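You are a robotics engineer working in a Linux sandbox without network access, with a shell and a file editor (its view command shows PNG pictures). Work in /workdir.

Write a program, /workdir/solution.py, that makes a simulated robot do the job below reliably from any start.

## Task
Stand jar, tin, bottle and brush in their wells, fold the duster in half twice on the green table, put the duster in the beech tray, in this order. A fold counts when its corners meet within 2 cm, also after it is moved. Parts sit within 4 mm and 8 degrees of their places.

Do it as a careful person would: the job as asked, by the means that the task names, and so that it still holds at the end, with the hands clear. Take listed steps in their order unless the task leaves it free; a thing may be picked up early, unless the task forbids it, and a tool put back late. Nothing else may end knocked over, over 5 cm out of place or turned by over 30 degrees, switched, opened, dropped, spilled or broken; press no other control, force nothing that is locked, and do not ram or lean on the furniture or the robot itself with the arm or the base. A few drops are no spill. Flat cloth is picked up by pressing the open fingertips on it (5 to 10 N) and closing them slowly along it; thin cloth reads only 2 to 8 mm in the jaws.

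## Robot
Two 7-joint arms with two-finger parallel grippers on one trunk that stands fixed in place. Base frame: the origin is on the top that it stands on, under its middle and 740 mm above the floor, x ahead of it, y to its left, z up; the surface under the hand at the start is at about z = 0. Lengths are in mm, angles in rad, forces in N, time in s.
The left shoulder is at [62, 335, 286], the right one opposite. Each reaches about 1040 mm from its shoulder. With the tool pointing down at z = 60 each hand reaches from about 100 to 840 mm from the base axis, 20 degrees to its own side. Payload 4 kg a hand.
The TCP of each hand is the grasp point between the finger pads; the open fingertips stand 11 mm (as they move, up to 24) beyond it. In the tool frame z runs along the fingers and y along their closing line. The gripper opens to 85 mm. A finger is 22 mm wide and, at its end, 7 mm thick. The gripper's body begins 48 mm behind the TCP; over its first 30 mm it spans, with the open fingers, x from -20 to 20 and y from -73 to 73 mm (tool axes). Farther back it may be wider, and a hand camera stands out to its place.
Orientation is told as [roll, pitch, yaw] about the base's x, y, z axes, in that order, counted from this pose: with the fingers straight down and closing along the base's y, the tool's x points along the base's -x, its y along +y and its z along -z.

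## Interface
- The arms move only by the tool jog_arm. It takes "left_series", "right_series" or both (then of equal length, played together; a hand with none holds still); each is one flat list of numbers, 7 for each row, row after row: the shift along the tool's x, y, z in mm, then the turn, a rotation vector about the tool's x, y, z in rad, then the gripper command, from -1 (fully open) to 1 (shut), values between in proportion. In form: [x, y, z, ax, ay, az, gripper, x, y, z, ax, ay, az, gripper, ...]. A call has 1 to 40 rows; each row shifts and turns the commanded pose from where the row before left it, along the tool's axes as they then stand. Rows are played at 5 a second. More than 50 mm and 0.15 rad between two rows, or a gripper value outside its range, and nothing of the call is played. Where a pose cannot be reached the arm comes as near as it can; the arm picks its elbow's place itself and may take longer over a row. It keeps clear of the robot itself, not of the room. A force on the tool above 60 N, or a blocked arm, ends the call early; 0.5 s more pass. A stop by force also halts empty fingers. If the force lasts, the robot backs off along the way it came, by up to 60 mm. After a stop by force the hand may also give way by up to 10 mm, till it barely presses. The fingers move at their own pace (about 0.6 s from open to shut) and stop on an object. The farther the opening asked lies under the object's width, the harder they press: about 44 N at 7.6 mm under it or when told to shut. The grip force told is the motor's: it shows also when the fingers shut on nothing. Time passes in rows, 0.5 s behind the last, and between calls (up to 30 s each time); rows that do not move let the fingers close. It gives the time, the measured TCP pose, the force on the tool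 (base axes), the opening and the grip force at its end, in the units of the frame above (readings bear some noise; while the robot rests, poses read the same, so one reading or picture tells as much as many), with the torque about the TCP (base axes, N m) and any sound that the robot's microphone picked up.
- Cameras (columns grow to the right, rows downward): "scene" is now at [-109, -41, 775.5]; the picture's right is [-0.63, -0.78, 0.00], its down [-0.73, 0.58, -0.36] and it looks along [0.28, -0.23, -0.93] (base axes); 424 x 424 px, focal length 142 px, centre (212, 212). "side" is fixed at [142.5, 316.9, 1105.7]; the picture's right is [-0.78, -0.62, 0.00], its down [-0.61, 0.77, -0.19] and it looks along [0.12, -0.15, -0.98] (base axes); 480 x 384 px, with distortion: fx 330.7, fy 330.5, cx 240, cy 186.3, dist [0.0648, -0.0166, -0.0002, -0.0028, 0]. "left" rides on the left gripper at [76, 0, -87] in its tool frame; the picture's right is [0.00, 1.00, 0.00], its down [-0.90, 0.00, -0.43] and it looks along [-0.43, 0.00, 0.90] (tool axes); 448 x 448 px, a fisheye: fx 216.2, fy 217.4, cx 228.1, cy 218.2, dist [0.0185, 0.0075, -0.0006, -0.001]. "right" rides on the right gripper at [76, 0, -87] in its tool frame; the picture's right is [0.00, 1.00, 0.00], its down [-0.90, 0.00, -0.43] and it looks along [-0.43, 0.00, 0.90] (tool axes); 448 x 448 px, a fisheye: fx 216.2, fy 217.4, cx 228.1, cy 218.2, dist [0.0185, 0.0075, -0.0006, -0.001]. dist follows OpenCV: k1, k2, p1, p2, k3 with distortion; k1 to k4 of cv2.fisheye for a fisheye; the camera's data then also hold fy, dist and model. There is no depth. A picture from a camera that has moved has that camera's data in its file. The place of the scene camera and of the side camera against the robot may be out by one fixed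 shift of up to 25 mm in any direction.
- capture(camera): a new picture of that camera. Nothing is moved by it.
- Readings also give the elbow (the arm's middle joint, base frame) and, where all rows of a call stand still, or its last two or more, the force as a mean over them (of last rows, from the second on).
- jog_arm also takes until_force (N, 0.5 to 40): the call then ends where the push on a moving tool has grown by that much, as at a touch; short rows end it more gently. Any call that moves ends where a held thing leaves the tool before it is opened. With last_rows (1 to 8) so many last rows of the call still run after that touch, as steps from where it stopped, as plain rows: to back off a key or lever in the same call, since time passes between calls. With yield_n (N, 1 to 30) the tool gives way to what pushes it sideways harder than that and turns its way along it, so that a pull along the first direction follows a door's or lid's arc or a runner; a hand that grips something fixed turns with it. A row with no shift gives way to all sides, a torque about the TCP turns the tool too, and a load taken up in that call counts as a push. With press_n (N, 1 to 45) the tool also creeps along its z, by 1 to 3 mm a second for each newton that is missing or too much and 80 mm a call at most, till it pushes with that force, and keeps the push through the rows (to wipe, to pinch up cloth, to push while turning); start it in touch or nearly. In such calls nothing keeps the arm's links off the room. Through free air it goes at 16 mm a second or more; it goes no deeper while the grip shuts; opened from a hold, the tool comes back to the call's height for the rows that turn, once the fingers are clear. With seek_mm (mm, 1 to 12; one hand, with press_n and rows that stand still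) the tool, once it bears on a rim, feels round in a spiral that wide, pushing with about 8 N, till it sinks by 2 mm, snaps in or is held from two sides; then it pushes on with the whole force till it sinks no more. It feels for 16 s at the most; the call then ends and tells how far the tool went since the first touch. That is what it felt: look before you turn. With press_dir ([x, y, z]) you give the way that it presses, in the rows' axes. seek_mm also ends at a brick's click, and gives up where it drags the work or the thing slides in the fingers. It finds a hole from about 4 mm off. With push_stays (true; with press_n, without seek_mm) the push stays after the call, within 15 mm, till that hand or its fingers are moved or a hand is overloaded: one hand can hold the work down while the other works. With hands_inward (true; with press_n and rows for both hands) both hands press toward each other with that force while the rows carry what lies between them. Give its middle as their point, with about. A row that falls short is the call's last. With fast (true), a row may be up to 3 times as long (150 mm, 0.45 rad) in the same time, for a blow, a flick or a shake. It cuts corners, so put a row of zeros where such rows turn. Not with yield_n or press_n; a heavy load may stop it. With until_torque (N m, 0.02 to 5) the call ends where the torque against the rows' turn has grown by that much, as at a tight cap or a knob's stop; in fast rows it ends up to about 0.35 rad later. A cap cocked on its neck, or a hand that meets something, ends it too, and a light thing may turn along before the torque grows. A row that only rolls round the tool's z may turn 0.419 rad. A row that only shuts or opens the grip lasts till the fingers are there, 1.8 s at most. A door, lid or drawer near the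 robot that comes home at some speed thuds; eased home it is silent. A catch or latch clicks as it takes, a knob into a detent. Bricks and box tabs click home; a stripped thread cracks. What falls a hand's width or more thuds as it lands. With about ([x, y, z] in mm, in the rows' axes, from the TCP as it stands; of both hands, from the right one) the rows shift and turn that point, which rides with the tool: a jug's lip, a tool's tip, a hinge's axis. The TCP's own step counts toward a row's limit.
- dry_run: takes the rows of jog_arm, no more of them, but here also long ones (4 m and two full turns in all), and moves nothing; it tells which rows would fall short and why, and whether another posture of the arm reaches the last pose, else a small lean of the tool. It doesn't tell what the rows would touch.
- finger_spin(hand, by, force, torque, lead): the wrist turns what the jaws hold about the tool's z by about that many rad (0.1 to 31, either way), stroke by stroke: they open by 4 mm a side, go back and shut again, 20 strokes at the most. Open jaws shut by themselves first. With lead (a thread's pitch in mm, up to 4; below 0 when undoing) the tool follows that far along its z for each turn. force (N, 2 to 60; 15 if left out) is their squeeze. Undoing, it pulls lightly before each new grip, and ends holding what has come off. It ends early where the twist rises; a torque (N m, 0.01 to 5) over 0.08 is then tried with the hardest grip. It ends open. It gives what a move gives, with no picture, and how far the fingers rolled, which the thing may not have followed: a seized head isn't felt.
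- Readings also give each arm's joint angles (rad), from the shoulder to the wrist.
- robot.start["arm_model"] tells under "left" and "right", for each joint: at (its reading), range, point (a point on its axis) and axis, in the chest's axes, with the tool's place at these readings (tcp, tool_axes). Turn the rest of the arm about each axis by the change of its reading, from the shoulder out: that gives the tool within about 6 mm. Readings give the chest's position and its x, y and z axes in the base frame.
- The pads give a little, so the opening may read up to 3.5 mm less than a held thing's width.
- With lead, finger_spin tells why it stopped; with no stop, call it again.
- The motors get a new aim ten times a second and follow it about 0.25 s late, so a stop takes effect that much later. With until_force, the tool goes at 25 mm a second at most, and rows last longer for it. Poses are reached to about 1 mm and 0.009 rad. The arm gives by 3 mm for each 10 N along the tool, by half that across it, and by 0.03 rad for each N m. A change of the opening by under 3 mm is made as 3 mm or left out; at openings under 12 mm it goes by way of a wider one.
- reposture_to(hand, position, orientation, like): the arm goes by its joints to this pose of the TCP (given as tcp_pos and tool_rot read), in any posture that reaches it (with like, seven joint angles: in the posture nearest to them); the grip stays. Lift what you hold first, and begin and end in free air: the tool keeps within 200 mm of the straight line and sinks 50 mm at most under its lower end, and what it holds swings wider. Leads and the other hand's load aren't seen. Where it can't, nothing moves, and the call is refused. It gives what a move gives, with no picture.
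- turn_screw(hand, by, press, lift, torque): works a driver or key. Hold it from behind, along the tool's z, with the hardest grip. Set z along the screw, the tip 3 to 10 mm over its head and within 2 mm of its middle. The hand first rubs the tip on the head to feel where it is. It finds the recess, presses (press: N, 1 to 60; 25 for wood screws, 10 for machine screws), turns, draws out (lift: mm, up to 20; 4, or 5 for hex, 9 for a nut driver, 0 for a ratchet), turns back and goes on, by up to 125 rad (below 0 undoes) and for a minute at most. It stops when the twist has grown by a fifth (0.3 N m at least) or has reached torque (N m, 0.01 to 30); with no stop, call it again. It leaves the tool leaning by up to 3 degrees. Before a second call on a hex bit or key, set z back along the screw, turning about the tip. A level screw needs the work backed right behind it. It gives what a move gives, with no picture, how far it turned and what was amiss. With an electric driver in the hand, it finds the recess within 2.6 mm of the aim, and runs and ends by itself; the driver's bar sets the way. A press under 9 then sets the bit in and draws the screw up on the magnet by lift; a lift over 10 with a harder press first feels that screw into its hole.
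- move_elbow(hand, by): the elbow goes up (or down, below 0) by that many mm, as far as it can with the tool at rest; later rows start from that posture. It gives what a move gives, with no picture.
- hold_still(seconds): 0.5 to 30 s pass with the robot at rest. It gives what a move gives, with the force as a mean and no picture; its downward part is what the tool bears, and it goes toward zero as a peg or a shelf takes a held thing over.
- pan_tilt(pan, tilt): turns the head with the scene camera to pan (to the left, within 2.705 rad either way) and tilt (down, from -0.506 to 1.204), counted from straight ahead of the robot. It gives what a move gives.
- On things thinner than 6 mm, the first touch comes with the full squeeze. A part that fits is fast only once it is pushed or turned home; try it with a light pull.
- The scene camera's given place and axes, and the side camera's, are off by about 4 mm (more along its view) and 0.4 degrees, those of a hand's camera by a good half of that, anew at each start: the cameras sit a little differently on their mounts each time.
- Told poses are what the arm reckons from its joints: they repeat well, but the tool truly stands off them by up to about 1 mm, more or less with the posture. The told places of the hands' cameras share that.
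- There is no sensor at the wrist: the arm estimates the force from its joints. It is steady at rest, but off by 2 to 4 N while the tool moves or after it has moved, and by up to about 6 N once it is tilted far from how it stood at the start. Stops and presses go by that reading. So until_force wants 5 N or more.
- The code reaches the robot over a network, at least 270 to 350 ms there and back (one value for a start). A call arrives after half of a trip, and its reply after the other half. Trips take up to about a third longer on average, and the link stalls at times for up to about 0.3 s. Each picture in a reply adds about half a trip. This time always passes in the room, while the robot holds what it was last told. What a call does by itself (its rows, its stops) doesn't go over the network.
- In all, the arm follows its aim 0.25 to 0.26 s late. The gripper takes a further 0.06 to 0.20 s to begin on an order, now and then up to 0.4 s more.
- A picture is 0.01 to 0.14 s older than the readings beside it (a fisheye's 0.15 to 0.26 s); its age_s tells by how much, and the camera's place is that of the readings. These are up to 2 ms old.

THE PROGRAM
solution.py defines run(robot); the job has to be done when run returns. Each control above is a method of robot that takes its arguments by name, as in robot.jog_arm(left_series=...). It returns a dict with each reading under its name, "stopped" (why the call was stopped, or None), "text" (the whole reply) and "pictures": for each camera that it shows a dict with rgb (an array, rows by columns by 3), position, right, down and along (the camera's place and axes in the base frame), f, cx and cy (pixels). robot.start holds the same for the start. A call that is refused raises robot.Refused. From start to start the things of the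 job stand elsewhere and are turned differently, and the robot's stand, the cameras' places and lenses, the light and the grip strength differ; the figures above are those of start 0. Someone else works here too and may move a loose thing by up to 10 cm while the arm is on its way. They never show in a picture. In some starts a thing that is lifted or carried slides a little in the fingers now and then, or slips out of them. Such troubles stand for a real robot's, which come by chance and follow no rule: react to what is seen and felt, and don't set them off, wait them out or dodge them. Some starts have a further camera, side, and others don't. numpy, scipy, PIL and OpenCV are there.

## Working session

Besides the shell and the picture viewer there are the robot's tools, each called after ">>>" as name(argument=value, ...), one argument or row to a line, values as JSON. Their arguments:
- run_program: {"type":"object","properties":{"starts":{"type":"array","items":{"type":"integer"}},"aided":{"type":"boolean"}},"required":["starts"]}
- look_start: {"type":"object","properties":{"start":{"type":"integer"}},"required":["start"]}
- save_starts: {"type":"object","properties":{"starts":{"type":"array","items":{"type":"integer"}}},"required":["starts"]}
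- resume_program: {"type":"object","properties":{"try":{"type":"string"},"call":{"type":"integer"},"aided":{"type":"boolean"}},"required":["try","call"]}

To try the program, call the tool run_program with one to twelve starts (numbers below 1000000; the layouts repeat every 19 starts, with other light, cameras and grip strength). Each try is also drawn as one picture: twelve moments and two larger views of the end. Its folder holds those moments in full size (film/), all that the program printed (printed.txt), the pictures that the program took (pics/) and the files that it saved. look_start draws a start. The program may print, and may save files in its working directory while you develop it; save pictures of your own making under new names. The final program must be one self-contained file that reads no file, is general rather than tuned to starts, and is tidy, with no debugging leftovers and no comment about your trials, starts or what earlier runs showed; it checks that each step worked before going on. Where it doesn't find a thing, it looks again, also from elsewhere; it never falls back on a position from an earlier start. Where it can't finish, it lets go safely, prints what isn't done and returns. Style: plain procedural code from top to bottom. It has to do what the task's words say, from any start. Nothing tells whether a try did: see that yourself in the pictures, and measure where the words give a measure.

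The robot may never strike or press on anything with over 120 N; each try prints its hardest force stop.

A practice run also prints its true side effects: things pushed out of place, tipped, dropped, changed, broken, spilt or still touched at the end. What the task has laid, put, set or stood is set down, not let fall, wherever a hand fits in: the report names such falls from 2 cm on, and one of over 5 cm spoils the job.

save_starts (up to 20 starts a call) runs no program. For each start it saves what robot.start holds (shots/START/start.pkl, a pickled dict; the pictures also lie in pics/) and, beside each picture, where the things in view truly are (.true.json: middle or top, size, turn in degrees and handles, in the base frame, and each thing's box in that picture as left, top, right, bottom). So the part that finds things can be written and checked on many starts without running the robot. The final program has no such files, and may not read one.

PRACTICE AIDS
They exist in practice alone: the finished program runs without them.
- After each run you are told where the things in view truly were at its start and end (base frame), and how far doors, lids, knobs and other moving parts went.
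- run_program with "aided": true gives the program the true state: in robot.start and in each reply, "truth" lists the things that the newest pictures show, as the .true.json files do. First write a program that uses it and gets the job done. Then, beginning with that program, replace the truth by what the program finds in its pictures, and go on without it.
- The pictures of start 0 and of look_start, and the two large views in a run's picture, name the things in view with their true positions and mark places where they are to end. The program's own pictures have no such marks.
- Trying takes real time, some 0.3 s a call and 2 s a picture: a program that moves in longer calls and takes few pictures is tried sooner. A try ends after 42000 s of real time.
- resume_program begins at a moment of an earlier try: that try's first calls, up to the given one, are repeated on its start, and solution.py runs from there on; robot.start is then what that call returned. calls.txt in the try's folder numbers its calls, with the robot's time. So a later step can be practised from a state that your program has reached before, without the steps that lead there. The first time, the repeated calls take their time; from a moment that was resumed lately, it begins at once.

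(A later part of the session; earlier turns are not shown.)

```bash
cd /workdir && cat src/i_stow.py src/j_duster.py
```

```text
# ---------------------------------------------------------------- carrying the folded duster

# The folded duster is carried by the middle of its last fold, from which its layers hang as they did in the folding.
# One fingertip stands this far inside the fold. The other starts this far outside it, and scoops the fold up.
SCOOP_INSET, SCOOP_OUTSET = 30.0, 10.0
CARRYING_HEIGHT = 265.0
# The ways of the fingertips, as distances along the duster and heights: up from the scoop; into the tray, from its middle.
PEELING = np.array([(-8.0, 60), (-35, 105), (-80, 140), (-110, 165), (-110, CARRYING_HEIGHT)])
STOWING = np.array([(-190.0, CARRYING_HEIGHT), (-190, 152), (-100, 135), (-50, 110), (0, 75), (33, 45), (56, 14)])
LEAD = 0.2


def scoops(hand, folds, outwards, outset=SCOOP_OUTSET):
    """The two ways for a hand to scoop up folds that face `outwards`: (costs, the hand's spin, its poses)."""
    options = []
    for spin in (-np.pi / 2, np.pi / 2):
        poses = pinching(hand, folds + outwards * (outset - SCOOP_INSET) / 2, angle_of(outwards) + spin)
        options.append((solo_cost(hand, poses) + footing_cost(poses) + 2 * norm(lean_of(poses[1])) ** 2, spin, poses))
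    return options


def tray_lanes():
    """The four ways to draw the duster over the tray's rim and lay it down: the stations, the directions, the costs."""
    tray, angle = scene["solids"]["tray"][0][:2]
    ways = heading(angle + np.arange(4) * np.pi / 2)[:, None]
    outside = tray - ways * np.repeat([145, 190, 235], 3)[:, None] + across(ways) * np.tile([-80, 0, 80], 3)[:, None]
    return at_height(tray + ways * STOWING[:, :1], STOWING[:, 1]), ways[:, 0], lying_cost(outside, False)


def table_lanes(hand):
    """The same for laying it on the table again."""
    ends, ways, costs = lanes(140.0, 110.0, DUSTER / 2 + 30, [hand])
    costs = costs + reach_cost(hand, ends) + reach_cost(hand, ends - ways * 250) + norm(ends - scene["solids"]["duster"][0][0]) / 3000
    ends, ways, costs = best_lanes(ends, ways, costs)
    tips = laying_tips(ends - ways * 15, ways, 128.0, 110.0)
    return np.concatenate([at_height(tips[:, :1], CARRYING_HEIGHT), tips], 1), ways, costs + stowing_costs(ends, ways) / 2


def plan_laying(hand, spin, sway, tips, ways, costs):
    """The best of these lanes for a hand that holds the duster with this spin, leaning by `sway` along the fold."""
    leans = ways[:, None] * np.linspace(0, LEAD, tips.shape[1])[:, None] + across(ways)[:, None] * sway
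    paths = holding(hand, tips, angle_of(ways)[:, None] + spin, leans)
    costs = (costs + 2 * norm(lean_of(paths[1][:, -1]) - leans[:, -1]) ** 2
             + np.max(pose_cost(hand, paths) + 0.03 * wrap(facing_of(paths[1]) - angle_of(tips - SHOULDER[hand])) ** 2
                      + tight(things_gap(in_base(paths, hand_hull(30)), ("duster", "board", "tray")), 8, 30), -1))
    best = np.argmin(costs)
    return dict(cost=costs[best], way=ways[best], path=(paths[0][best], paths[1][best]))


def stowing_costs(folds, outwards):
    """How hard it is to take the folded duster to the tray, if its last fold lies like this."""
    return np.min([costs + plan_laying(hand, spin, 0.0, *tray_lanes())["cost"]
                   for hand in HANDS for costs, spin, _ in scoops(hand, folds, outwards)], 0)


def plan_carry(fold, outward, to_tray, turned_over):
    """Plan to scoop up the fold and lay the duster in the tray or on the table, with the same face up or with the other."""
    outset = SCOOP_OUTSET
    if ground(fold - outward * DUSTER / 4) == TRAY_FLOOR:
        outset = np.clip(-box_distance(fold, scene["solids"]["tray"][0]) - 21, 0, SCOOP_OUTSET)
    best, sign = {"cost": np.inf}, -1 if turned_over else 1
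    for hand in HANDS:
        options = [option for option in scoops(hand, fold, outward, outset) if option[0] < min(best["cost"], 12)]
        free = options and (tray_lanes() if to_tray else table_lanes(hand))
        for cost, spin, take in options:
            plan = plan_laying(hand, sign * spin, sign * lean_of(take[1]) @ across(outward), *free)
            plan.update(cost=plan["cost"] + cost, hand=hand, take=take, outward=outward, opening=SCOOP_INSET + outset)
            best = min(best, plan, key=lambda option: option["cost"])
    return best


def scoop(plan):
    """Pick up the fold. The wrist leans outward, so that the inner fingertip stands on the layers and the outer one beside them."""
    hand, take, outward, width = plan["hand"], plan["take"], plan["outward"], plan["opening"]

    def pose(opening, height):
        tilt = min(math.asin(6 / (opening + 7)), 0.2)
        axes = tool_axes(facing_of(take[1]), lean_of(take[1]) + outward * tilt)
        rise = height + (opening / 2 + 7) * math.sin(tilt) + 11 * abs(axes[2, 0])
        return tip_pose(tips_of(take) + outward * (opening - width) / 2 + UP * rise, axes, opening)

    go(hand, pose(width, 90), opening=width)
    if not (move(hand, pose(width, 35)) and move(hand, pose(width, 10), until_force=10)
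            and jog({hand: [pose(width, -3)] * 3}, pressing=True)):
        arm[hand, "missed"].append(take)
        raise Trouble(f"the {hand} hand cannot reach the duster there")
    openings = [*np.arange(width, 0, -5), 0.0, 0.0, 0.0]
    jog({hand: [pose(opening, -3) for opening in openings]}, {hand: openings}, pressing=True)
    jog({hand: [pose(0.0, height) for height in (3, 8, 25)]})
    arm["lifted"] = [opening_of(hand)]  # DEBUG
    print("scooped", opening_of(hand))  # DEBUG
    if not holds(hand):
        raise Trouble(f"the {hand} hand has not caught the duster")


def carry_folded(sight, quarter, to_tray, turned_over):
    """Take the folded duster by its last fold, and lay it in the tray or anew on the table."""
    outward = -min(quarter["ways"], key=lambda way: way @ scene["last fold"])
    plan = plan_carry(sight["box"][0] + outward * extent(sight, sight["box"][0], outward), outward, to_tray, turned_over)
    if plan["cost"] > 12:
        raise Trouble("the folded duster cannot be carried from where it lies")
    hand, take, path = plan["hand"], plan["take"], plan["path"]
    print("stow", round(plan["cost"], 2), hand, lean_of(take[1]).round(2), plan["way"].round(2), plan["opening"])  # DEBUG
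    arm["plan"] = plan  # DEBUG
    scoop(plan)
    tips = at_height(tips_of(pose_of(hand)) + outward * PEELING[:, :1], PEELING[:, 1])
    carry({hand: holding(hand, tips, facing_of(take[1]), lean_of(take[1]))}, 20.0)
    travel(hand, (path[0][0], path[1][0]), lowest=min(path[0][0, 2], pose_of(hand)[0][2]), step=30.0)
    carry({hand: path}, 20.0)
    scene["last fold"] = plan["way"]
    expect_duster(tips_of(pose_of(hand)) - plan["way"] * STOWING[-1, 0])
    let_go([hand], 30.0, plan["way"] * 0.3)


# ---------------------------------------------------------------- spreading, folding and putting away

# How two hands lift and lay the cloth: the distance between them, the cloth's width and hanging length, its drag,
# how far they draw back as they lift, how far the first wrist leans outward at the pinch and both lean ahead at the end,
# how deep they press, how often they may try, the least that the first should hold, their openings before and after, their pace.
SPREAD = dict(span=200.0, width=DUSTER, hang=DUSTER - 34, drag=70.0, draw=90.0, tilt=0.0, lead=-0.35,
              depth=1.0, tries=3, thickness=0.0, opening=PINCH_OPENING, release=30.0, step=30.0)
STRETCH = dict(SPREAD, span=330.0, width=380.0, hang=250.0, drag=40.0, draw=0.0, lead=0.0)
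FIRST_FOLD = dict(SPREAD, span=278.0, width=DUSTER + 24, hang=150.0, drag=150.0, draw=0.0, lead=0.0, tries=1, release=26.0, step=25.0)
SECOND_FOLD = dict(span=130.0, width=DUSTER / 2 + 30, hang=155.0, drag=150.0, draw=0.0, tilt=0.4, lead=0.4,
                   depth=2.0, tries=1, thickness=ONE_LAYER, opening=48.0, release=20.0, step=15.0)
# How far inside the hem the corners of the tilted fingertips stand.
HEM_BITE = 6.0
# The drags for a fold, each with its price: the shorter ones are for where there is little room.
FOLD_DRAGS = (150.0, 0.0), (110.0, 0.6), (70.0, 1.6)
# A pinch near a corner would tuck it under, so it keeps this far from the crosses.
CORNER_CLEARANCE = 32.0


def clear_part(sight, trace):
    """The part of a trace that is not near a corner, nor near an end where a corner may be hidden."""
    along = 4.0 * np.arange(len(trace))
    from_end = np.minimum(along, along[::-1])
    clear, apart = from_end >= 44, np.ones(len(trace), bool)
    for _, place, _ in sight["crosses"]:
        index = np.argmin(norm(trace - place))
        if norm(trace[index] - place) < 8 and from_end[index] < 40:
            clear |= (from_end >= 16) & (np.abs(along - along[index]) < CROSSES_APART - 2 * CORNER_CLEARANCE)
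        apart &= norm(trace - place) > CORNER_CLEARANCE
    usable = np.flatnonzero(clear & apart)
    return trace[usable[0]:usable[-1] + 1] if len(usable) else trace[:0]


def body_side(sight, point, line):
    """The direction across the line in which more of the cloth lies."""
    side = across(unit(line))
    return side * (1 if side @ (at_height(sight["points"][sight["mask"]].mean(0)) - point) > 0 else -1)


def edge_holds(sight):
    """Pairs of points on one stripe: (cost, points, their ways to each other, the length of stripe between them)."""
    pairs = []
    for trace in sight["traces"][:4]:
        part = clear_part(sight, trace)
        count = min(len(part), int(SPREAD["span"] / 4) + 1)
        for length in {count, min(count, 36)}:
            for first in {0, len(part) - length} if length < count else {(len(part) - length) // 2}:
                piece = part[first:first + length]
                if length > 29 and norm(piece[0] - piece[-1]) > 112:
                    span = 4.0 * (length - 1)
                    inwards = unit(piece[8] - piece[0]), unit(piece[-9] - piece[-1])
                    pairs.append(((SPREAD["span"] - span) / 50 + DICE.uniform(0, 0.4), piece[[0, -1]], inwards, span))
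    return sorted(pairs, key=lambda pair: pair[0])


def far_holds(sight):
    """Pairs of points far apart that lie near the hem, or at the ends of the heap: (cost, points)."""
    places = [(0.0, point) for trace in sight["traces"] if len(clear_part(sight, trace)) for point in clear_part(sight, trace)[[0, -1]]]
    places += [(1 - score, place + way * CORNER_CLEARANCE) for score, place, ways in sight["crosses"] for way in ways]
    cloth = at_height(sight["points"][sight["mask"]])
    for way in heading(sight["box"][1] + np.arange(8) * np.pi / 4):
        ring = cloth[np.abs(norm(cloth - cloth[np.argmax(cloth @ way)]) - 66) < 4]
        places.append((0.8, ring.mean(0)))
    inner = ndimage.binary_erosion(sight["mask"], iterations=4).astype(np.float32)
    places = [(doubt + DICE.uniform(0, 0.3), point) for doubt, point in places if read_at(sight, inner, point) > 0.5
              and all(norm(point - place) > CORNER_CLEARANCE - 3 for _, place, _ in sight["crosses"])]
    pairs = [(doubt_a + doubt_b + max(STRETCH["span"] - norm(b - a), 0) / 80, np.array([a, b]))
             for (doubt_a, a), (doubt_b, b) in itertools.combinations(places, 2) if 130 < norm(b - a) < STRETCH["span"] + 20]
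    return sorted(pairs, key=lambda pair: pair[0])


def plan_spread(sight, inset):
    """The best plan to lift the duster by one edge, pinching this far inside its stripe, and lay it out flat."""
    best, pairs = {"cost": np.inf}, edge_holds(sight)
    if not pairs:
        return best
    ends, ways, costs = pair_lanes(SPREAD)
    middles = ends - ways * CROSSES_APART / 2
    costs = costs + np.minimum(line_cost(middles, across(ways), FIRST_FOLD), 0.5 + line_cost(middles, ways, FIRST_FOLD))
    for cost, points, inwards, span in pairs:
        if cost + 0.3 < best["cost"]:
            body = body_side(sight, np.mean(points, 0), points[1] - points[0])
            plan = plan_pair(points + body * inset, inwards, body, dict(SPREAD, span=span), ends, ways, costs - costs.min())
            print("edge", round(span), round(cost, 2), round(plan["cost"], 2))  # DEBUG
            best = min(best, dict(plan, cost=plan["cost"] + cost), key=lambda option: option["cost"])
    return best


def plan_stretch(sight):
    """The best plan to lift the duster by two points far apart: pulled taut, it falls into one plain fold and shows an edge."""
    best, (ends, ways, costs) = {"cost": np.inf}, pair_lanes(STRETCH)
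    costs = costs + np.minimum(*(line_cost(ends - ways * 100 + across(ways) * sign * 80, unit(ways + across(ways) * sign), SPREAD)
                                 for sign in (1, -1)))
    for (cost, points), sign in itertools.product(far_holds(sight)[:10], (1, -1)):
        if cost + 0.3 < best["cost"]:
            line = unit(points[1] - points[0])
            plan = plan_pair(points, (line, -line), across(line) * sign, STRETCH, ends, ways, costs - costs.min())
            best = min(best, dict(plan, cost=plan["cost"] + cost), key=lambda option: option["cost"])
    return best


def single_holds(sight):
    """Points to lift the duster by with one hand: (cost, point, the direction to the hem). Best is an end of a long stripe."""
    holds_found = []
    for trace in sight["traces"]:
        part = clear_part(sight, trace)
        for point in part[[0, len(part) // 2, -1]] if len(part) else []:
            index = np.argmin(norm(trace - point))
            hem = -body_side(sight, point, trace[index + 4] - trace[index - 4])
            holds_found.append((-max(index, len(trace) - index) / 50 - len(trace) / 100, point, hem))
    for score, place, ways in sight["crosses"]:
        holds_found += [(-score / 2, place + way * CORNER_CLEARANCE, -other) for way, other in (ways, ways[::-1])]
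    inner = at_height(sight["points"][ndimage.binary_erosion(sight["mask"], iterations=12)])
    for point in DICE.permutation(inner)[:20]:
        if all(norm(point - place) > 2 * CORNER_CLEARANCE for _, place, _ in sight["crosses"]):
            holds_found.append((1 - norm(point - sight["box"][0]) / 200, point, unit(point - sight["box"][0])))
    return holds_found


def hang_and_lay(sight):
    """Lift the duster with one hand until it hangs, and draw it out, edges upward, where both hands reach it."""
    hang = 1.25 * DUSTER
    hold_costs, points, hems = (np.repeat(part, 12, 0) for part in zip(*single_holds(sight)))
    turns = np.tile(np.arange(12) * np.pi / 6, len(points) // 12)
    hold_costs = hold_costs + 0.5 * np.cos(turns) ** 2 + DICE.uniform(0, 0.3, len(turns))
    options = []
    for hand in HANDS:
        takes = pinching(hand, points, angle_of(hems) + turns)
        take_costs = solo_cost(hand, takes) + footing_cost(takes)
        if take_costs.min() > 4:
            continue
        ends, ways, costs = lanes(hang, 30.0, 190.0, [hand])
        waists = [ends - ways * back for back in (0, 0.7 * hang)]
        costs = costs + sum(reach_cost(each, waist) for each in HANDS for waist in waists) / 2 + reach_cost(hand, ends - ways * hang)
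        ends, ways, costs = best_lanes(ends, ways, costs)
        costs = costs + line_cost(ends - ways * 150, ways, dict(STRETCH, span=300.0)) + DICE.uniform(0, 0.2, len(costs))
        tips = laying_tips(ends, ways, hang, 30.0)
        facings = angle_of(-ways)[:, None] + turns[:12, None, None]
        paths = holding(hand, tips + 0 * facings[..., None], facings)
        lay_costs = costs + solo_cost(hand, paths).max(-1)
        twists = 0.5 * (1 - np.cos(turns[:, None] - turns[:12]))
        total = (hold_costs + take_costs)[:, None] + twists + lay_costs.min(1)
        take, spin = np.unravel_index(np.argmin(total), total.shape)
        lane = np.argmin(lay_costs[spin])
        options.append((total.min(), hand, (takes[0][take], takes[1][take]), (paths[0][spin, lane], paths[1][spin, lane]),
                        ends[lane] - ways[lane] * hang / 2))
    if not options:
        raise Trouble("no hand can get at the duster")
    cost, hand, take, path, middle = min(options, key=lambda option: option[0])
    print("hang", hand, round(cost, 2), tips_of(take).round(), "->", tips_of(path)[[0, -1]].round().tolist())  # DEBUG
    pinch({hand: take})
    carry_alone(hand, sight["box"][0], path, hang + 130, 30.0)
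    expect_duster(middle)
    let_go([hand])


def plan_first_fold(lines):
    """The cloth is to hang from one of these middle lines, so that its halves fall together, and be laid down like that."""
    best, floor = {"cost": np.inf}, np.inf
    for drag, price in FOLD_DRAGS:
        if price + 0.3 > best["cost"]:
            break
        ends, ways, costs = pair_lanes(dict(FIRST_FOLD, drag=drag))
        costs = costs + price + line_cost(ends - ways * DUSTER / 4, ways, SECOND_FOLD)
        floor = min(floor, costs.min())
        for (doubt, (a, b), inward), sign in itertools.product(lines, (1, -1)):
            line = unit(b - a)
            style = dict(FIRST_FOLD, drag=drag, span=min(norm(b - a), CROSSES_APART) + 12)
            plan = plan_pair((a - 6 * line, b + 6 * line), (line, -line), inward * sign, style, ends, ways, costs)
            plan.update(doubt=doubt, sign=sign)  # DEBUG
            best = min(best, dict(plan, cost=plan["cost"] + doubt / 10 + 0.2 * (sign < 0)), key=lambda option: option["cost"])
    return dict(best, floor=floor)


def look_at_hem(half):
    """Look closely at the middle of the half-folded duster's hem, and give the place where it ends."""
    hem, inward, steps = at_height(half["hem"], ground(half["hem"]) + 2), half["inward"], np.arange(-15, 14, 0.5)
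    view = look_at(hem, 150)
    points = hem + inward * steps[:, None] + across(inward) * np.linspace(-22, 22, 23)[:, None, None]
    blue = sample(view["blue"], project(view, points)).mean(0)
    return half["hem"] + inward * np.clip(steps[0] + 0.5 * np.sum(1 - blue[steps < 8] / (np.median(blue[steps > 6]) + 0.01)), -5, 5)


def plan_second_fold(half):
    """The same for the half-folded cloth. A tilted pinch right at the hem gathers both its layers alike."""
    points = look_at_hem(half) + half["inward"] * (HEM_BITE + 11 * math.cos(SECOND_FOLD["tilt"])), half["fold"] - half["inward"] * 12
    line = unit(points[1] - points[0])
    best = {"cost": np.inf}
    for drag, price in FOLD_DRAGS:
        if price + 0.3 > best["cost"]:
            break
        style = dict(SECOND_FOLD, drag=drag, span=norm(points[1] - points[0]))
        ends, ways, costs = pair_lanes(style)
        costs = costs + price + stowing_costs(ends, ways) / 2
        plans = [plan_pair(points, (line, -line), across(line) * sign, style, ends, ways, costs) for sign in (1, -1)]
        best = min(best, *plans, key=lambda option: option["cost"])
    return best


def tray_edges():
    box = scene["solids"]["tray"][0]
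    return np.concatenate([box_edges((*box[:2], *np.subtract(box[2:], wall)), TRAY_TOP) for wall in (0, 10)])


def look_at_tray():
    """Look straight down on the tray and fit its rim."""
    for _ in range(3):
        middle = scene["solids"]["tray"][0][0]
        view = look_at(middle + UP * TRAY_TOP, 320)
        find_tray([view], middle, 300)
        middle, angle = scene["solids"]["tray"][0][:2]
        contrast, shift, swing = snap(view, tray_edges(), middle, 10.0, 0.06)
        print("tray", round(contrast, 2), (middle + shift).round(), round(math.degrees(angle + swing), 1))  # DEBUG
        if contrast > 0.6:
            scene["solids"]["tray"] = (middle + shift, angle + swing, *TRAY_SIZE), TRAY_TOP
            return
    raise Trouble("the tray cannot be made out")


def release_duster():
    """After a mishap: set the cloth down and lift the hands clear."""
    shut = [hand for hand in HANDS if arm[hand, "opening"] < 1]
    if shut:
        expect_duster(np.mean([pose_of(hand)[0] for hand in shut], 0))
    if any(holds(hand) for hand in shut):
        let_go(shut)
    low = [hand for hand in HANDS if pose_of(hand)[0][2] < 130]
    for hand in HANDS:
        arm[hand, "opening"] = max(arm[hand, "opening"], 30.0)
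    if low:
        jog({hand: [pose_of(hand), (at_height(pose_of(hand)[0], 140), pose_of(hand)[1])] for hand in low})
    part_hands()


def open_duster(sight, tries):
    """Take the unfolded duster one step on. Tells whether that was its first fold."""
    crosses = sharp_corners(sight) if sight["area"] > 0.8 else []
    lines = [line for line in middle_lines(sight, crosses) if line[0] < 8 + 2 * tries["flat"] and len(crosses) > 3 - tries["flat"] // 6]
    tries["flat"] += sight["area"] > 0.8
    if lines:
        plan = plan_first_fold(lines)
        print("fold plan", round(plan["cost"], 2), round(plan.get("floor", 9), 2))  # DEBUG
        if plan["cost"] < plan["floor"] + 4 + tries["flat"] / 2:
            record("flat", sight, plan)  # DEBUG
            lift_and_lay(plan)
            return True
    in_vain = tries["edges"] if sight["area"] < 0.6 else 0
    tries["edges"] = 0
    if in_vain > 1 or sight["area"] < 0.34 and (quarter_of(sight) or ground(sight["box"][0]) == TRAY_FLOOR):
        hang_and_lay(sight)
        return False
    edge = plan_spread(sight, 16.0 * (in_vain > 0 or half_of(sight) is not None))
    stretch = plan_stretch(sight) if edge["cost"] > 5 else edge
    plan = stretch if stretch["cost"] < edge["cost"] - 2 - 4 * (sight["area"] > 0.6) else edge
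    if plan["cost"] < 7 + 3 * sight["area"] and (plan is edge or tries["stretches"] < 2):
        tries["edges"], tries["stretches"] = (in_vain + 1, 0) if plan is edge else (0, tries["stretches"] + 1)
        lift_and_lay(plan)
    else:
        tries["stretches"] = 0
        hang_and_lay(sight)
    return False


def fold_and_stow():
    """Spread the duster, fold it twice and lay it in the tray. After each step it is looked at; a bad fold is made anew."""
    folds, tries = 0, dict(flat=0, edges=0, stretches=0)
    for _ in range(40):
        try:
            sight = look_at_duster(*[(400.0, 2.0), (320.0, 4.0), (240.0, 6.0)][folds])
            quarter = quarter_of(sight) if folds == 2 else None
            half = half_of(sight) if folds and not quarter else None
            record(folds, sight, quarter or half)  # DEBUG
            if quarter and ground(sight["box"][0]) == TRAY_FLOOR:
                return
            elif quarter:
                carry_folded(sight, quarter, True, False)
            elif half and half["error"] < 24:
                plan = plan_second_fold(half)
                print("second plan", round(plan["cost"], 2))  # DEBUG
                if plan["cost"] > 12:
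                    folds = 0
                    continue
                folds, scene["last fold"] = 2, plan["way"]
                lift_and_lay(plan)
                look_at_tray()
            elif folds:
                folds, tries = 0, dict(flat=0, edges=0, stretches=0)
            elif open_duster(sight, tries):
                folds = 1
        except Trouble as trouble:
            print(f"Looking again: {trouble}.")
            release_duster()
    raise Trouble("the duster could not be folded")
```

```bash
cd /workdir && sh dev/build.sh "dev/harness.py dev/x55.py" && python -c "import ast;ast.parse(open('solution.py').read())" && cat dev/harness.py && cat src/g_duster_sight.py
```

```text
# ================= development harness
import time, pickle, traceback
class Spy:
    def __init__(s,robot):
        s.r=robot; s.start=robot.start; s.Refused=robot.Refused; s.n=0; s.truth=robot.start.get('truth'); s.k=0; s.quiet=False; s.t0=time.time()
    def __getattr__(s,name):
        f=getattr(s.r,name)
        def g(**k):
            r=f(**k); s.n+=1
            if r.get('truth'): s.truth=r['truth']
            odd=[l for l in r['text'].split('\n') if not l.startswith(('left_','right_','chest','head','time','left joints','right joints','truth'))and l.strip() and 'as much as was asked' not in l and 'sank and bears' not in l]
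            if name=='capture':
                s.k+=1
                if not s.quiet: print(f'   [{s.n}] picture v{s.k:03d} {k["camera"]}')
                pickle.dump(dict(picture=r['pictures'][k['camera']],camera=k['camera'],truth=r.get('truth'),readings={a:b for a,b in arm['readings'].items() if a not in('pictures','truth')},
                                 scene={a:b for a,b in scene.items() if 'views' not in a}),open(f'v{s.k:03d}.pkl','wb'))
            elif odd and name!='dry_run': print(f'   [{s.n}] {name} t={r.get("time_s")}',[o[:200] for o in odd])
            return r
        return g
def truth(name):
    T=arm['robot'].truth; T=T['things'] if isinstance(T,dict) else T
    for t in T:
        if name in t['name'] and 'centre' in t: return t
def show(h):
    r=arm['readings']; print('   ',h,r[h+'_tcp_pos'],r[h+'_tool_rot'],'F',r[h+'_contact_force'],'open',r[h+'_opening'],'ff',r[h+'_finger_force'],r[h+'_joint angles'],'elbow off',round(float(norm(elbow_and_wrist(h,pose_of(h))[0]-r[h+'_elbow']))))
def clock(tag=''): print(f'   == {tag} call {arm["robot"].n} sim {arm["readings"]["time_s"]} wall {time.time()-arm["robot"].t0:.0f}')

import builtins
_log=open('log.txt','w')
def print(*a,**k):
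    """everything goes to log.txt; only marked lines to the console"""
    builtins.print(*a,file=_log,flush=True)
    if a and isinstance(a[0],str) and a[0].startswith(('TROUBLE','Not ','!')): builtins.print(*a)
def resume(robot,run,k):
    """take up the scene of an earlier run's k-th picture"""
    spy=Spy(robot); arm['robot']=spy; note(robot.start)
    scene.update(pickle.load(open(f'/workdir/runs/{run}/v{k:03d}.pkl','rb'))['scene'])
    for h in HANDS: arm[h,'opening'],arm[h,'load'],arm[h,'missed']=opening_of(h),NO_LOAD,[]
    return spy
def true_corners():
    t=truth('duster') if arm['robot'].truth else None
    return None if t is None else np.array(t['own_corners'])
def report(sight):
    C=true_corners(); k=arm['robot'].k
    print(f'sight v{k:03d} t={arm["readings"]["time_s"]:.0f} area {sight["area"]:.2f} whole {sight["whole"]}',[(round(c[0],2),c[1][:2].round().tolist()) for c in sight['crosses']])
    if C is not None: print('   true',C.round().tolist(),truth('duster')['lies_open'],'gaps',[round(float(norm(C[i]-C[j]))) for i in range(4) for j in range(i)])
    cv2.imwrite(f's{k:03d}.png',draw_sight(sight,C))
def draw_sight(sight,C=None):
    P=sight['points']; im=sample(sight['view']['rgb'],project(sight['view'],P)).clip(0,255).astype(np.uint8)[::-1,::-1,::-1].copy()
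    px=lambda p:tuple(int(round(v)) for v in ((P[-1,-1]-p)[1::-1]/2))
    for p in sight['outline'][::3]: im[px(p)[::-1]]=(0,255,255)
    for k,t in enumerate(sight['traces'][:3]):
        if len(t)>20: cv2.polylines(im,[np.array([px(p) for p in t])],False,((0,160,0),(0,140,255),(0,0,0))[k],1); cv2.putText(im,str(4*len(t)-4),px(t[len(t)//2]),0,.35,(0,255,255))
    for s,p,arms in sight['crosses']:
        for a in arms: cv2.line(im,px(p),px(p+a*16),(0,0,255),1)
        cv2.putText(im,f'{s:.1f}',px(p-arms.sum(0)*25),0,.35,(255,255,255))
    for q in (C if C is not None else []): cv2.circle(im,px(q),2,(255,0,255),-1)
    return im
# end of shared
def closeup(point,name,hands=HANDS,slant=0.0,side=None,dist=140,half=45):
    v=look_at(point,dist,list(hands),slant=slant,side=side); c=project(v,point); r=half*v['f']/norm(point-v['position'])
    g=np.stack(np.meshgrid(np.linspace(-r,r,300),np.linspace(-r,r,300)),-1)+c
    im=bgr8(sample(v['rgb'],g))
    C=true_corners()
    for q in (C if C is not None else []): cv2.circle(im,tuple(int(x) for x in (project(v,q)-c+r)/r*150),2,(255,0,255),-1)
    cv2.putText(im,name,(2,12),0,.45,(255,255,255)); arm.setdefault('crops',[]).append(im); save_crops(); return v
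def bgr8(im): return np.clip(im,0,255).astype(np.uint8)[...,::-1].copy()
def save_crops(n=5):
    ims=list(arm['crops'])
    while len(ims)%n: ims.append(ims[0]*0)
    cv2.imwrite('/workdir/out/crops.png' if False else 'crops.png',np.vstack([np.hstack(ims[k:k+n]) for k in range(0,len(ims),n)]))

import json
def gaps():
    C=true_corners(); return [] if C is None else [round(float(norm(C[i]-C[j]))) for i in range(4) for j in range(i)]
def shot(tag,cam,point,half=170,n=5):
    v=capture(cam); c=project(v,point); r=half*v['f']/norm(point-v['position'])
    g=np.stack(np.meshgrid(np.linspace(-r,r,300),np.linspace(-r,r,300)),-1)
    flip=-1 if v['axes'][2,1]>0 else 1
    im=bgr8(sample(v['rgb'],flip*g+c))
    cv2.putText(im,tag,(2,12),0,.45,(0,255,255)); arm.setdefault('crops',[]).append(im); save_crops(n)
def rel(tag,way,look=True):
    if look: capture('scene')
    C=true_corners(); m=C.mean(0); a=across(way)
    print('!',tag,' '.join(f'({(c-m)@way:.0f},{(c-m)@a:.0f},z{c[2]:.0f})' for c in C),[opening_of(h) for h in HANDS])
def plain(x):
    if isinstance(x,dict): return {k:plain(v) for k,v in x.items() if k not in('paths','take','path','lines')}
    return np.round(x,3).tolist() if isinstance(x,(np.ndarray,np.floating)) else x
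OUT=[]; CAP=1300
class Enough(BaseException): pass
def record(stage,sight,m,smoothed=False):
    if stage==0 and arm['readings']['time_s']>CAP: raise Enough
    C=true_corners(); p=arm.get('plan') or {}
    d=dict(stage=stage,v=arm['robot'].k,call=arm['robot'].n,t=arm['readings']['time_s'],area=sight['area'],smoothed=smoothed,C=None if C is None else C.tolist(),m=plain(m),plan=plain(p),lifted=arm.get('lifted'),shut=arm.get('shut'),tray=bool(ground(sight['box'][0])==TRAY_FLOOR))
    if 'paths' in p: d['leans']=[lean_of(p['paths'][h][1][-1]).round(2).tolist() for h in HANDS]; d['swing']=float(wrap(angle_of(p['lines'][-1])-angle_of(p['lines'][0]))); d['takeleans']=[lean_of(p['take'][h][1]).round(2).tolist() for h in HANDS]
    open('rec.jsonl','a').write(json.dumps(d,default=float)+'\n')
    g=gaps()
    if g and stage!=0: OUT.append(f'F{d["t"]:.0f}' if stage=='flat' else ('x' if m is None else 'h' if 'fold' in m else 't' if d['tray'] else 'q')+str(sorted(g)[1] if stage==1 else max(g)))
def held(tag,hand,way):
    if arm['robot'].truth:
        capture('scene'); C=true_corners()
        if C is not None:
            C=C-tips_of(pose_of(hand)); a=across(way)
            print(tag,' '.join(f'({c@way:.0f},{c@a:.0f},{c[2]:.0f})' for c in C),opening_of(hand))


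# ---------------------------------------------------------------- seeing the duster

# The duster is a square with a white stripe along each edge; near each corner two stripes cross.
DUSTER, HEM = 312.0, 24.0
CROSSES_APART = DUSTER - 2 * HEM
STRIPE_ANGLES = np.radians(np.arange(0, 180, 5))


def slid(image, offset):
    """The image of a 2 mm grid, read at this offset from each of its points."""
    matrix = np.float32([[1, 0, offset[1] / 2], [0, 1, offset[0] / 2]])
    return cv2.warpAffine(image, matrix, image.shape[::-1], flags=cv2.INTER_LINEAR | cv2.WARP_INVERSE_MAP)


def read_at(sight, image, points):
    """The values of one of the sight's images at these points."""
    return sample(image, (np.asarray(points) - sight["points"][0, 0])[..., 1::-1] / 2)


def stripes_of(rgb, blue):
    """For each direction, how surely each point lies on a white stripe with blue cloth beside it."""
    red = np.log(rgb[..., 0] + 6)
    warmth = red - np.log(rgb[..., 2] + 6)
    maps = []
    for way in heading(STRIPE_ANGLES):
        lines = [sum(slid(image, way * s) for s in (-4, 0, 4)) / 3 for image in (red, warmth, blue)]
        reds, warmths, blues = ([slid(line, across(way) * s) for s in (-10, 10)] for line in lines)
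        maps.append(np.clip((lines[0] - np.maximum(*reds)) / 0.3, 0, 1) * np.maximum(*blues)
                    * np.clip((lines[1] - np.minimum(*warmths) - 0.1) / 0.2, 0, 1) * above(-lines[1], -0.25, 0.05))
    return np.array(maps, np.float32)


def follow_stripe(sight, ridges, point, angle):
    """Points along the stripe from this point on, in this direction, 4 mm apart."""
    turns, asides = (a.ravel() for a in np.meshgrid(np.radians([0, -5, 5, -10, 10, -15, 15]), [0, -1, 1]))
    points, last_seen = [point], 0
    while len(points) - last_seen < 6 and len(points) < 85:
        ways = heading(angle + turns)
        steps = points[-1] + 4 * ways + across(ways) * asides[:, None]
        row, column = np.clip((steps - sight["points"][0, 0])[:, :2].T / 2, 0, len(sight["points"]) - 1)
        layer = np.round((angle + turns) / STRIPE_ANGLES[1]) % len(STRIPE_ANGLES)
        scores = ndimage.map_coordinates(ridges, [layer, row, column], order=1)
        best = np.argmax(scores - 0.25 * np.abs(turns) - 0.01 * np.abs(asides)) if scores.max() > 0.33 else 0
        points.append(steps[best])
        angle += turns[best] / 2
        if scores[best] > 0.33:
            last_seen = len(points) - 1
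    return points[:last_seen + 1]


def straight_part(trace):
    """The longest part of a trace that keeps to one direction."""
    ways = unit(trace[4:] - trace[:-4])
    for count in range(min(len(ways), int(DUSTER / 4) - 2), 0, -1):
        for first in range(len(ways) - count + 1):
            part = trace[first:first + count + 4]
            if (ways[first:first + count] @ unit(part[-1] - part[0])).min() > 0.85:
                return part
    return trace


def traces_of(sight):
    """The visible pieces of stripe, longest first, each as a row of points 4 mm apart."""
    ridges = np.array([cv2.GaussianBlur(layer, (0, 0), 1.3) for layer in sight["stripes"]])
    strength = ridges.max(0) * ndimage.binary_dilation(sight["mask"], iterations=3)
    unused, traces = np.ones_like(strength), []
    for _ in range(30):
        index = np.unravel_index(np.argmax(strength * unused), strength.shape)
        if strength[index] * unused[index] < 0.55:
            break
        angle = np.angle(np.sum(ridges[(slice(None), *index)] ** 2 * np.exp(2j * STRIPE_ANGLES))) / 2
        point = at_height(sight["points"][index])
        trace = follow_stripe(sight, ridges, point, angle + np.pi)[::-1] + follow_stripe(sight, ridges, point, angle)[1:]
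        trace = straight_part(np.array(trace))
        if len(trace) > 10 and read_at(sight, unused, trace).mean() > 0.4 and read_at(sight, strength, trace).mean() > 0.55:
            traces.append(trace)
        for near in (point, *trace):
            cv2.circle(unused, tuple(int(v) for v in np.round((near - sight["points"][0, 0])[1::-1] / 2)), 4, 0, -1)
    return sorted(traces, key=len, reverse=True)


def crosses_of(sight):
    """The corners that lie open, best first: (score, the cross's place, the two directions of its long arms)."""
    stripes, count = sight["stripes"], len(STRIPE_ANGLES)
    arms = []
    for index, way in enumerate(heading(np.r_[STRIPE_ANGLES, STRIPE_ANGLES + np.pi])):
        exact = stripes[index % count]
        loose = ndimage.maximum_filter(np.max([stripes[(index + turn_by) % count] for turn_by in (-2, 0, 2)], 0), 3)
        long_arm = (slid(loose, way * 30) + slid(loose, way * 44)) / 2
        arms.append((slid(exact, way * -14) + 0.02) * (slid(exact, way * 14) + 0.02) * (0.15 + 0.85 * long_arm)
                    * (1 - 0.8 * slid(exact, way * -36)))
    scores = np.array([(arms[index] * arms[(index + count // 2) % (2 * count)]) ** 0.25 for index in range(2 * count)])
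    best, turns = scores.max(0) * sight["mask"], scores.argmax(0)
    crosses = []
    while best.max() > 0.5 and len(crosses) < 5:
        index = np.unravel_index(np.argmax(best), best.shape)
        distance = norm(sight["points"] - sight["points"][index])
        weights = np.maximum(best - 0.6 * best[index], 0) * (distance < 7)
        way = heading(turns[index] * np.pi / count)
        crosses.append((float(best[index]), at_height(np.tensordot(weights, sight["points"], 2) / weights.sum()),
                        np.array([way, across(way)])))
        best = best * (distance > 18)
    return crosses


def read_duster(view, middle, z=3.0):
    """What a view shows of the duster: its outline, its stripes and its open corners. None if it is not there."""
    points = grid(middle, 320, 2, z)
    pixels = project(view, points)
    seen = sample(view["free"], pixels) > 0.9
    blue = (sample(view["blue"], pixels) * (seen & (box_distance(points, scene["table"]) < 80))).astype(np.float32)
    sight = {"points": points, "view": view, "stripes": stripes_of(sample(view["rgb"], pixels), blue)}
    disc = cv2.getStructuringElement(cv2.MORPH_ELLIPSE, (9, 9))
    mask = cv2.morphologyEx(cv2.medianBlur((blue > 0.5).astype(np.uint8), 3), cv2.MORPH_CLOSE, disc)
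    sight["mask"] = mask = ndimage.binary_fill_holes(largest_part(mask))
    sight["area"] = 4.0 * mask.sum() / DUSTER ** 2
    if sight["area"] < 0.05:
        return None
    sight["whole"] = seen[ndimage.binary_dilation(mask, iterations=3)].all() and not (mask[[0, -1]].any() or mask[:, [0, -1]].any())
    sight["outline"] = at_height(points[mask & ~ndimage.binary_erosion(mask)])
    centre, size, degrees = cv2.minAreaRect(sight["outline"][:, :2].astype(np.float32))
    sight["box"] = at_height(centre), math.radians(degrees), *size
    sight["crosses"], sight["traces"] = crosses_of(sight), traces_of(sight)
    return sight


def look_at_duster(distance=400.0, thickness=3.0):
    """Look straight down on all of the duster."""
    sight = None
    for attempt in range(4):
        middle = scene["solids"]["duster"][0][0]
        view = look_at(middle, distance + 40 * attempt)
        sight = read_duster(view, middle, thickness + ground(middle))
        if sight is None:
            find_duster(sweep_table(), scene["table"][0], 750)
            continue
        scene["solids"]["duster"] = sight["box"], 60.0
        if sight["whole"] and norm(sight["box"][0] - middle) < distance / 4:
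            break
    if sight is None:
        raise Trouble("the duster cannot be made out")
    report(sight)  # DEBUG
    return sight


def extent(sight, start, way, breadth=30.0):
    """How far the duster reaches from a point along a direction."""
    lines = start + across(way) * np.linspace(-breadth / 2, breadth / 2, 7)[:, None, None] + way * np.arange(0.5, 330)[:, None]
    return read_at(sight, sight["mask"].astype(np.float32), lines).sum(-1).mean()


def stripe_at(sight, point, way, reach=20.0):
    """How far along `way` from the point a stripe runs across; NaN if none does."""
    steps = np.arange(-reach, reach + 0.5)
    layers = (round(angle_of(across(way)) / STRIPE_ANGLES[1]) + np.arange(-3, 4)) % len(STRIPE_ANGLES)
    lines = point + across(way) * np.linspace(-10, 10, 5)[:, None, None] + way * steps[:, None]
    values = read_at(sight, sight["stripes"][layers].max(0), lines).mean(0)
    weights = np.maximum(values - 0.5 * values.max(), 0) * (np.abs(steps - steps[np.argmax(values)]) < 8)
    return weights @ steps / weights.sum() if values.max() > 0.35 else np.nan


def sharp_corners(sight):
    """The crosses of the corners whose tips lie flat. A tip that is curled over would stay so, hidden, in the folds."""
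    mask = ndimage.gaussian_filter(sight["mask"].astype(np.float32), 0.5)
    places = []
    for _, place, ways in sight["crosses"]:
        outward = -unit(ways.sum(0))
        lines = place + outward * np.arange(0.5, 50)[:, None] + across(outward) * np.linspace(-14, 14, 15)[:, None, None]
        print("tip", place.round(), read_at(sight, mask, lines).sum(-1).max().round(1))  # DEBUG
        if 27 < read_at(sight, mask, lines).sum(-1).max() < 42:
            places.append(place)
    return places


def middle_lines(sight, crosses):
    """The middle lines that can be told from a straight edge of the spread duster between two of these crosses.

    Each is: how far it is in doubt, its points on the two side stripes, and the way from the straight edge to it.
    """
    lines = []
    for a, b in itertools.combinations(crosses, 2):
        if abs(norm(b - a) - CROSSES_APART) > 9:
            continue
        middle, along = (a + b) / 2, unit(b - a)
        inward = across(along) * np.sign(across(along) @ (sight["box"][0] - middle))
        places = middle + along * np.array([-70, 0, 70])[:, None] + inward * np.array([0, CROSSES_APART])[:, None, None]
        near, far = (np.array([stripe_at(sight, place, inward, 30) for place in row]) for row in places)
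        far[box_distance(places[1], scene["table"]) > -8] = 0
        points = np.array([a, b]) + inward * (CROSSES_APART / 2 + np.mean(near) / 2 + np.minimum(far[[0, 2], None], 0) / 4)
        if np.isnan(points).any():
            continue
        sides = np.array([stripe_at(sight, point, way) for point, way in zip(points, (-along, along))])
        points = points + np.array([-along, along]) * np.nan_to_num(sides)[:, None]
        hems = np.array([extent(sight, point, way) for point, way in zip(points, (-along, along))])
        doubts = [np.abs(near).max(), np.abs(far).max() / 2, abs(norm(b - a) - CROSSES_APART), abs(sides.sum()) / 2,
                  np.abs(hems - HEM).max() / 2]
        print("line", near.round(1), far.round(1), round(norm(b - a)), sides.round(1), hems.round(1))  # DEBUG
        if not np.isnan(doubts).any():
            lines.append((max(doubts), points, inward))
    return lines


def half_of(sight):
    """Measure the duster after one fold. None if it does not look like that."""
    middle, angle, length, width = sight["box"]
    if not (0.43 < sight["area"] < 0.6 and 295 < max(length, width) < 345 and 140 < min(length, width) < 195):
        return None
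    for inward in heading(angle + np.array([0, np.pi]) + np.pi / 2 * (length > width)):
        points = middle - inward * 54 + across(inward) * np.array([-90, 90])[:, None]
        points = points + inward * np.array([[stripe_at(sight, point, inward, 25)] for point in points])
        if not np.isnan(points).any():
            break
    else:
        return None
    base, along = points.mean(0), unit(points[1] - points[0])
    inward = -across(along)
    depths, hems = (np.array([extent(sight, base + along * s, way) for s in (-105, 0, 105)]) for way in (inward, -inward))
    ends = np.array([[extent(sight, base + inward * s, way) for way in (-along, along)] for s in (25, 100)])
    sides = np.array([[stripe_at(sight, base + inward * s + way * CROSSES_APART / 2, way) for way in (-along, along)] for s in (25, 100)])
    shifts = (ends[:, 1] - ends[:, 0]) / 2
    half = dict(inward=inward, hem=base + along * shifts[0] - inward * (hems[1] - 1.5),
                fold=base + along * shifts[1] + inward * depths[1], depths=depths, hems=hems, ends=ends, sides=sides)
    half["error"] = max(2 * np.abs(depths - (CROSSES_APART / 2 - 1)).max(), np.abs(ends.sum(1) - DUSTER).max())
    print("half", depths.round(1), hems.round(1), ends.round(1).tolist(), sides.round(1).tolist())  # DEBUG
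    return half


def quarter_of(sight):
    """Measure the duster after two folds. None if it does not look like that."""
    middle, angle, length, width = sight["box"]
    if not (0.19 < sight["area"] < 0.35 and 135 < min(length, width) and max(length, width) < 200):
        return None
    for first in heading(angle + np.arange(4) * np.pi / 2):
        ways = np.array([first, across(first)])
        points = middle + ways[:, None] * 54 + ways[::-1, None] * np.array([-40, 20])[:, None]
        offsets = np.array([[stripe_at(sight, point, way, 25) for point in pair] for pair, way in zip(points, ways)])
        if not np.isnan(offsets).any():
            break
    else:
        return None
    points = points + ways[:, None] * offsets[..., None]
    alongs = unit(points[:, 1] - points[:, 0])
    cross = points[0, 0] + alongs[0] * np.linalg.solve(alongs[:, :2].T, (points[1, 0] - points[0, 0])[:2])[0]
    ways = alongs[::-1]
    depths, hems = (np.array([[extent(sight, cross - side * s, sign * way, 20.0) for s in (0, 50, 100)] for way, side in zip(ways, alongs)])
                    for sign in (-1, 1))
    closed = -unit(ways.sum(0))
    reach = sight["outline"] @ closed
    quarter = dict(ways=ways, cross=cross, closed=closed, corner=sight["outline"][reach > reach.max() - 3].mean(0), depths=depths, hems=hems)
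    quarter["error"] = max(2 * np.abs(depths[:, 0] - CROSSES_APART / 2).max(), np.abs(hems[:, 0] - HEM).max())
    print("quarter", depths.round(1).tolist(), hems.round(1).tolist())  # DEBUG
    return quarter
```

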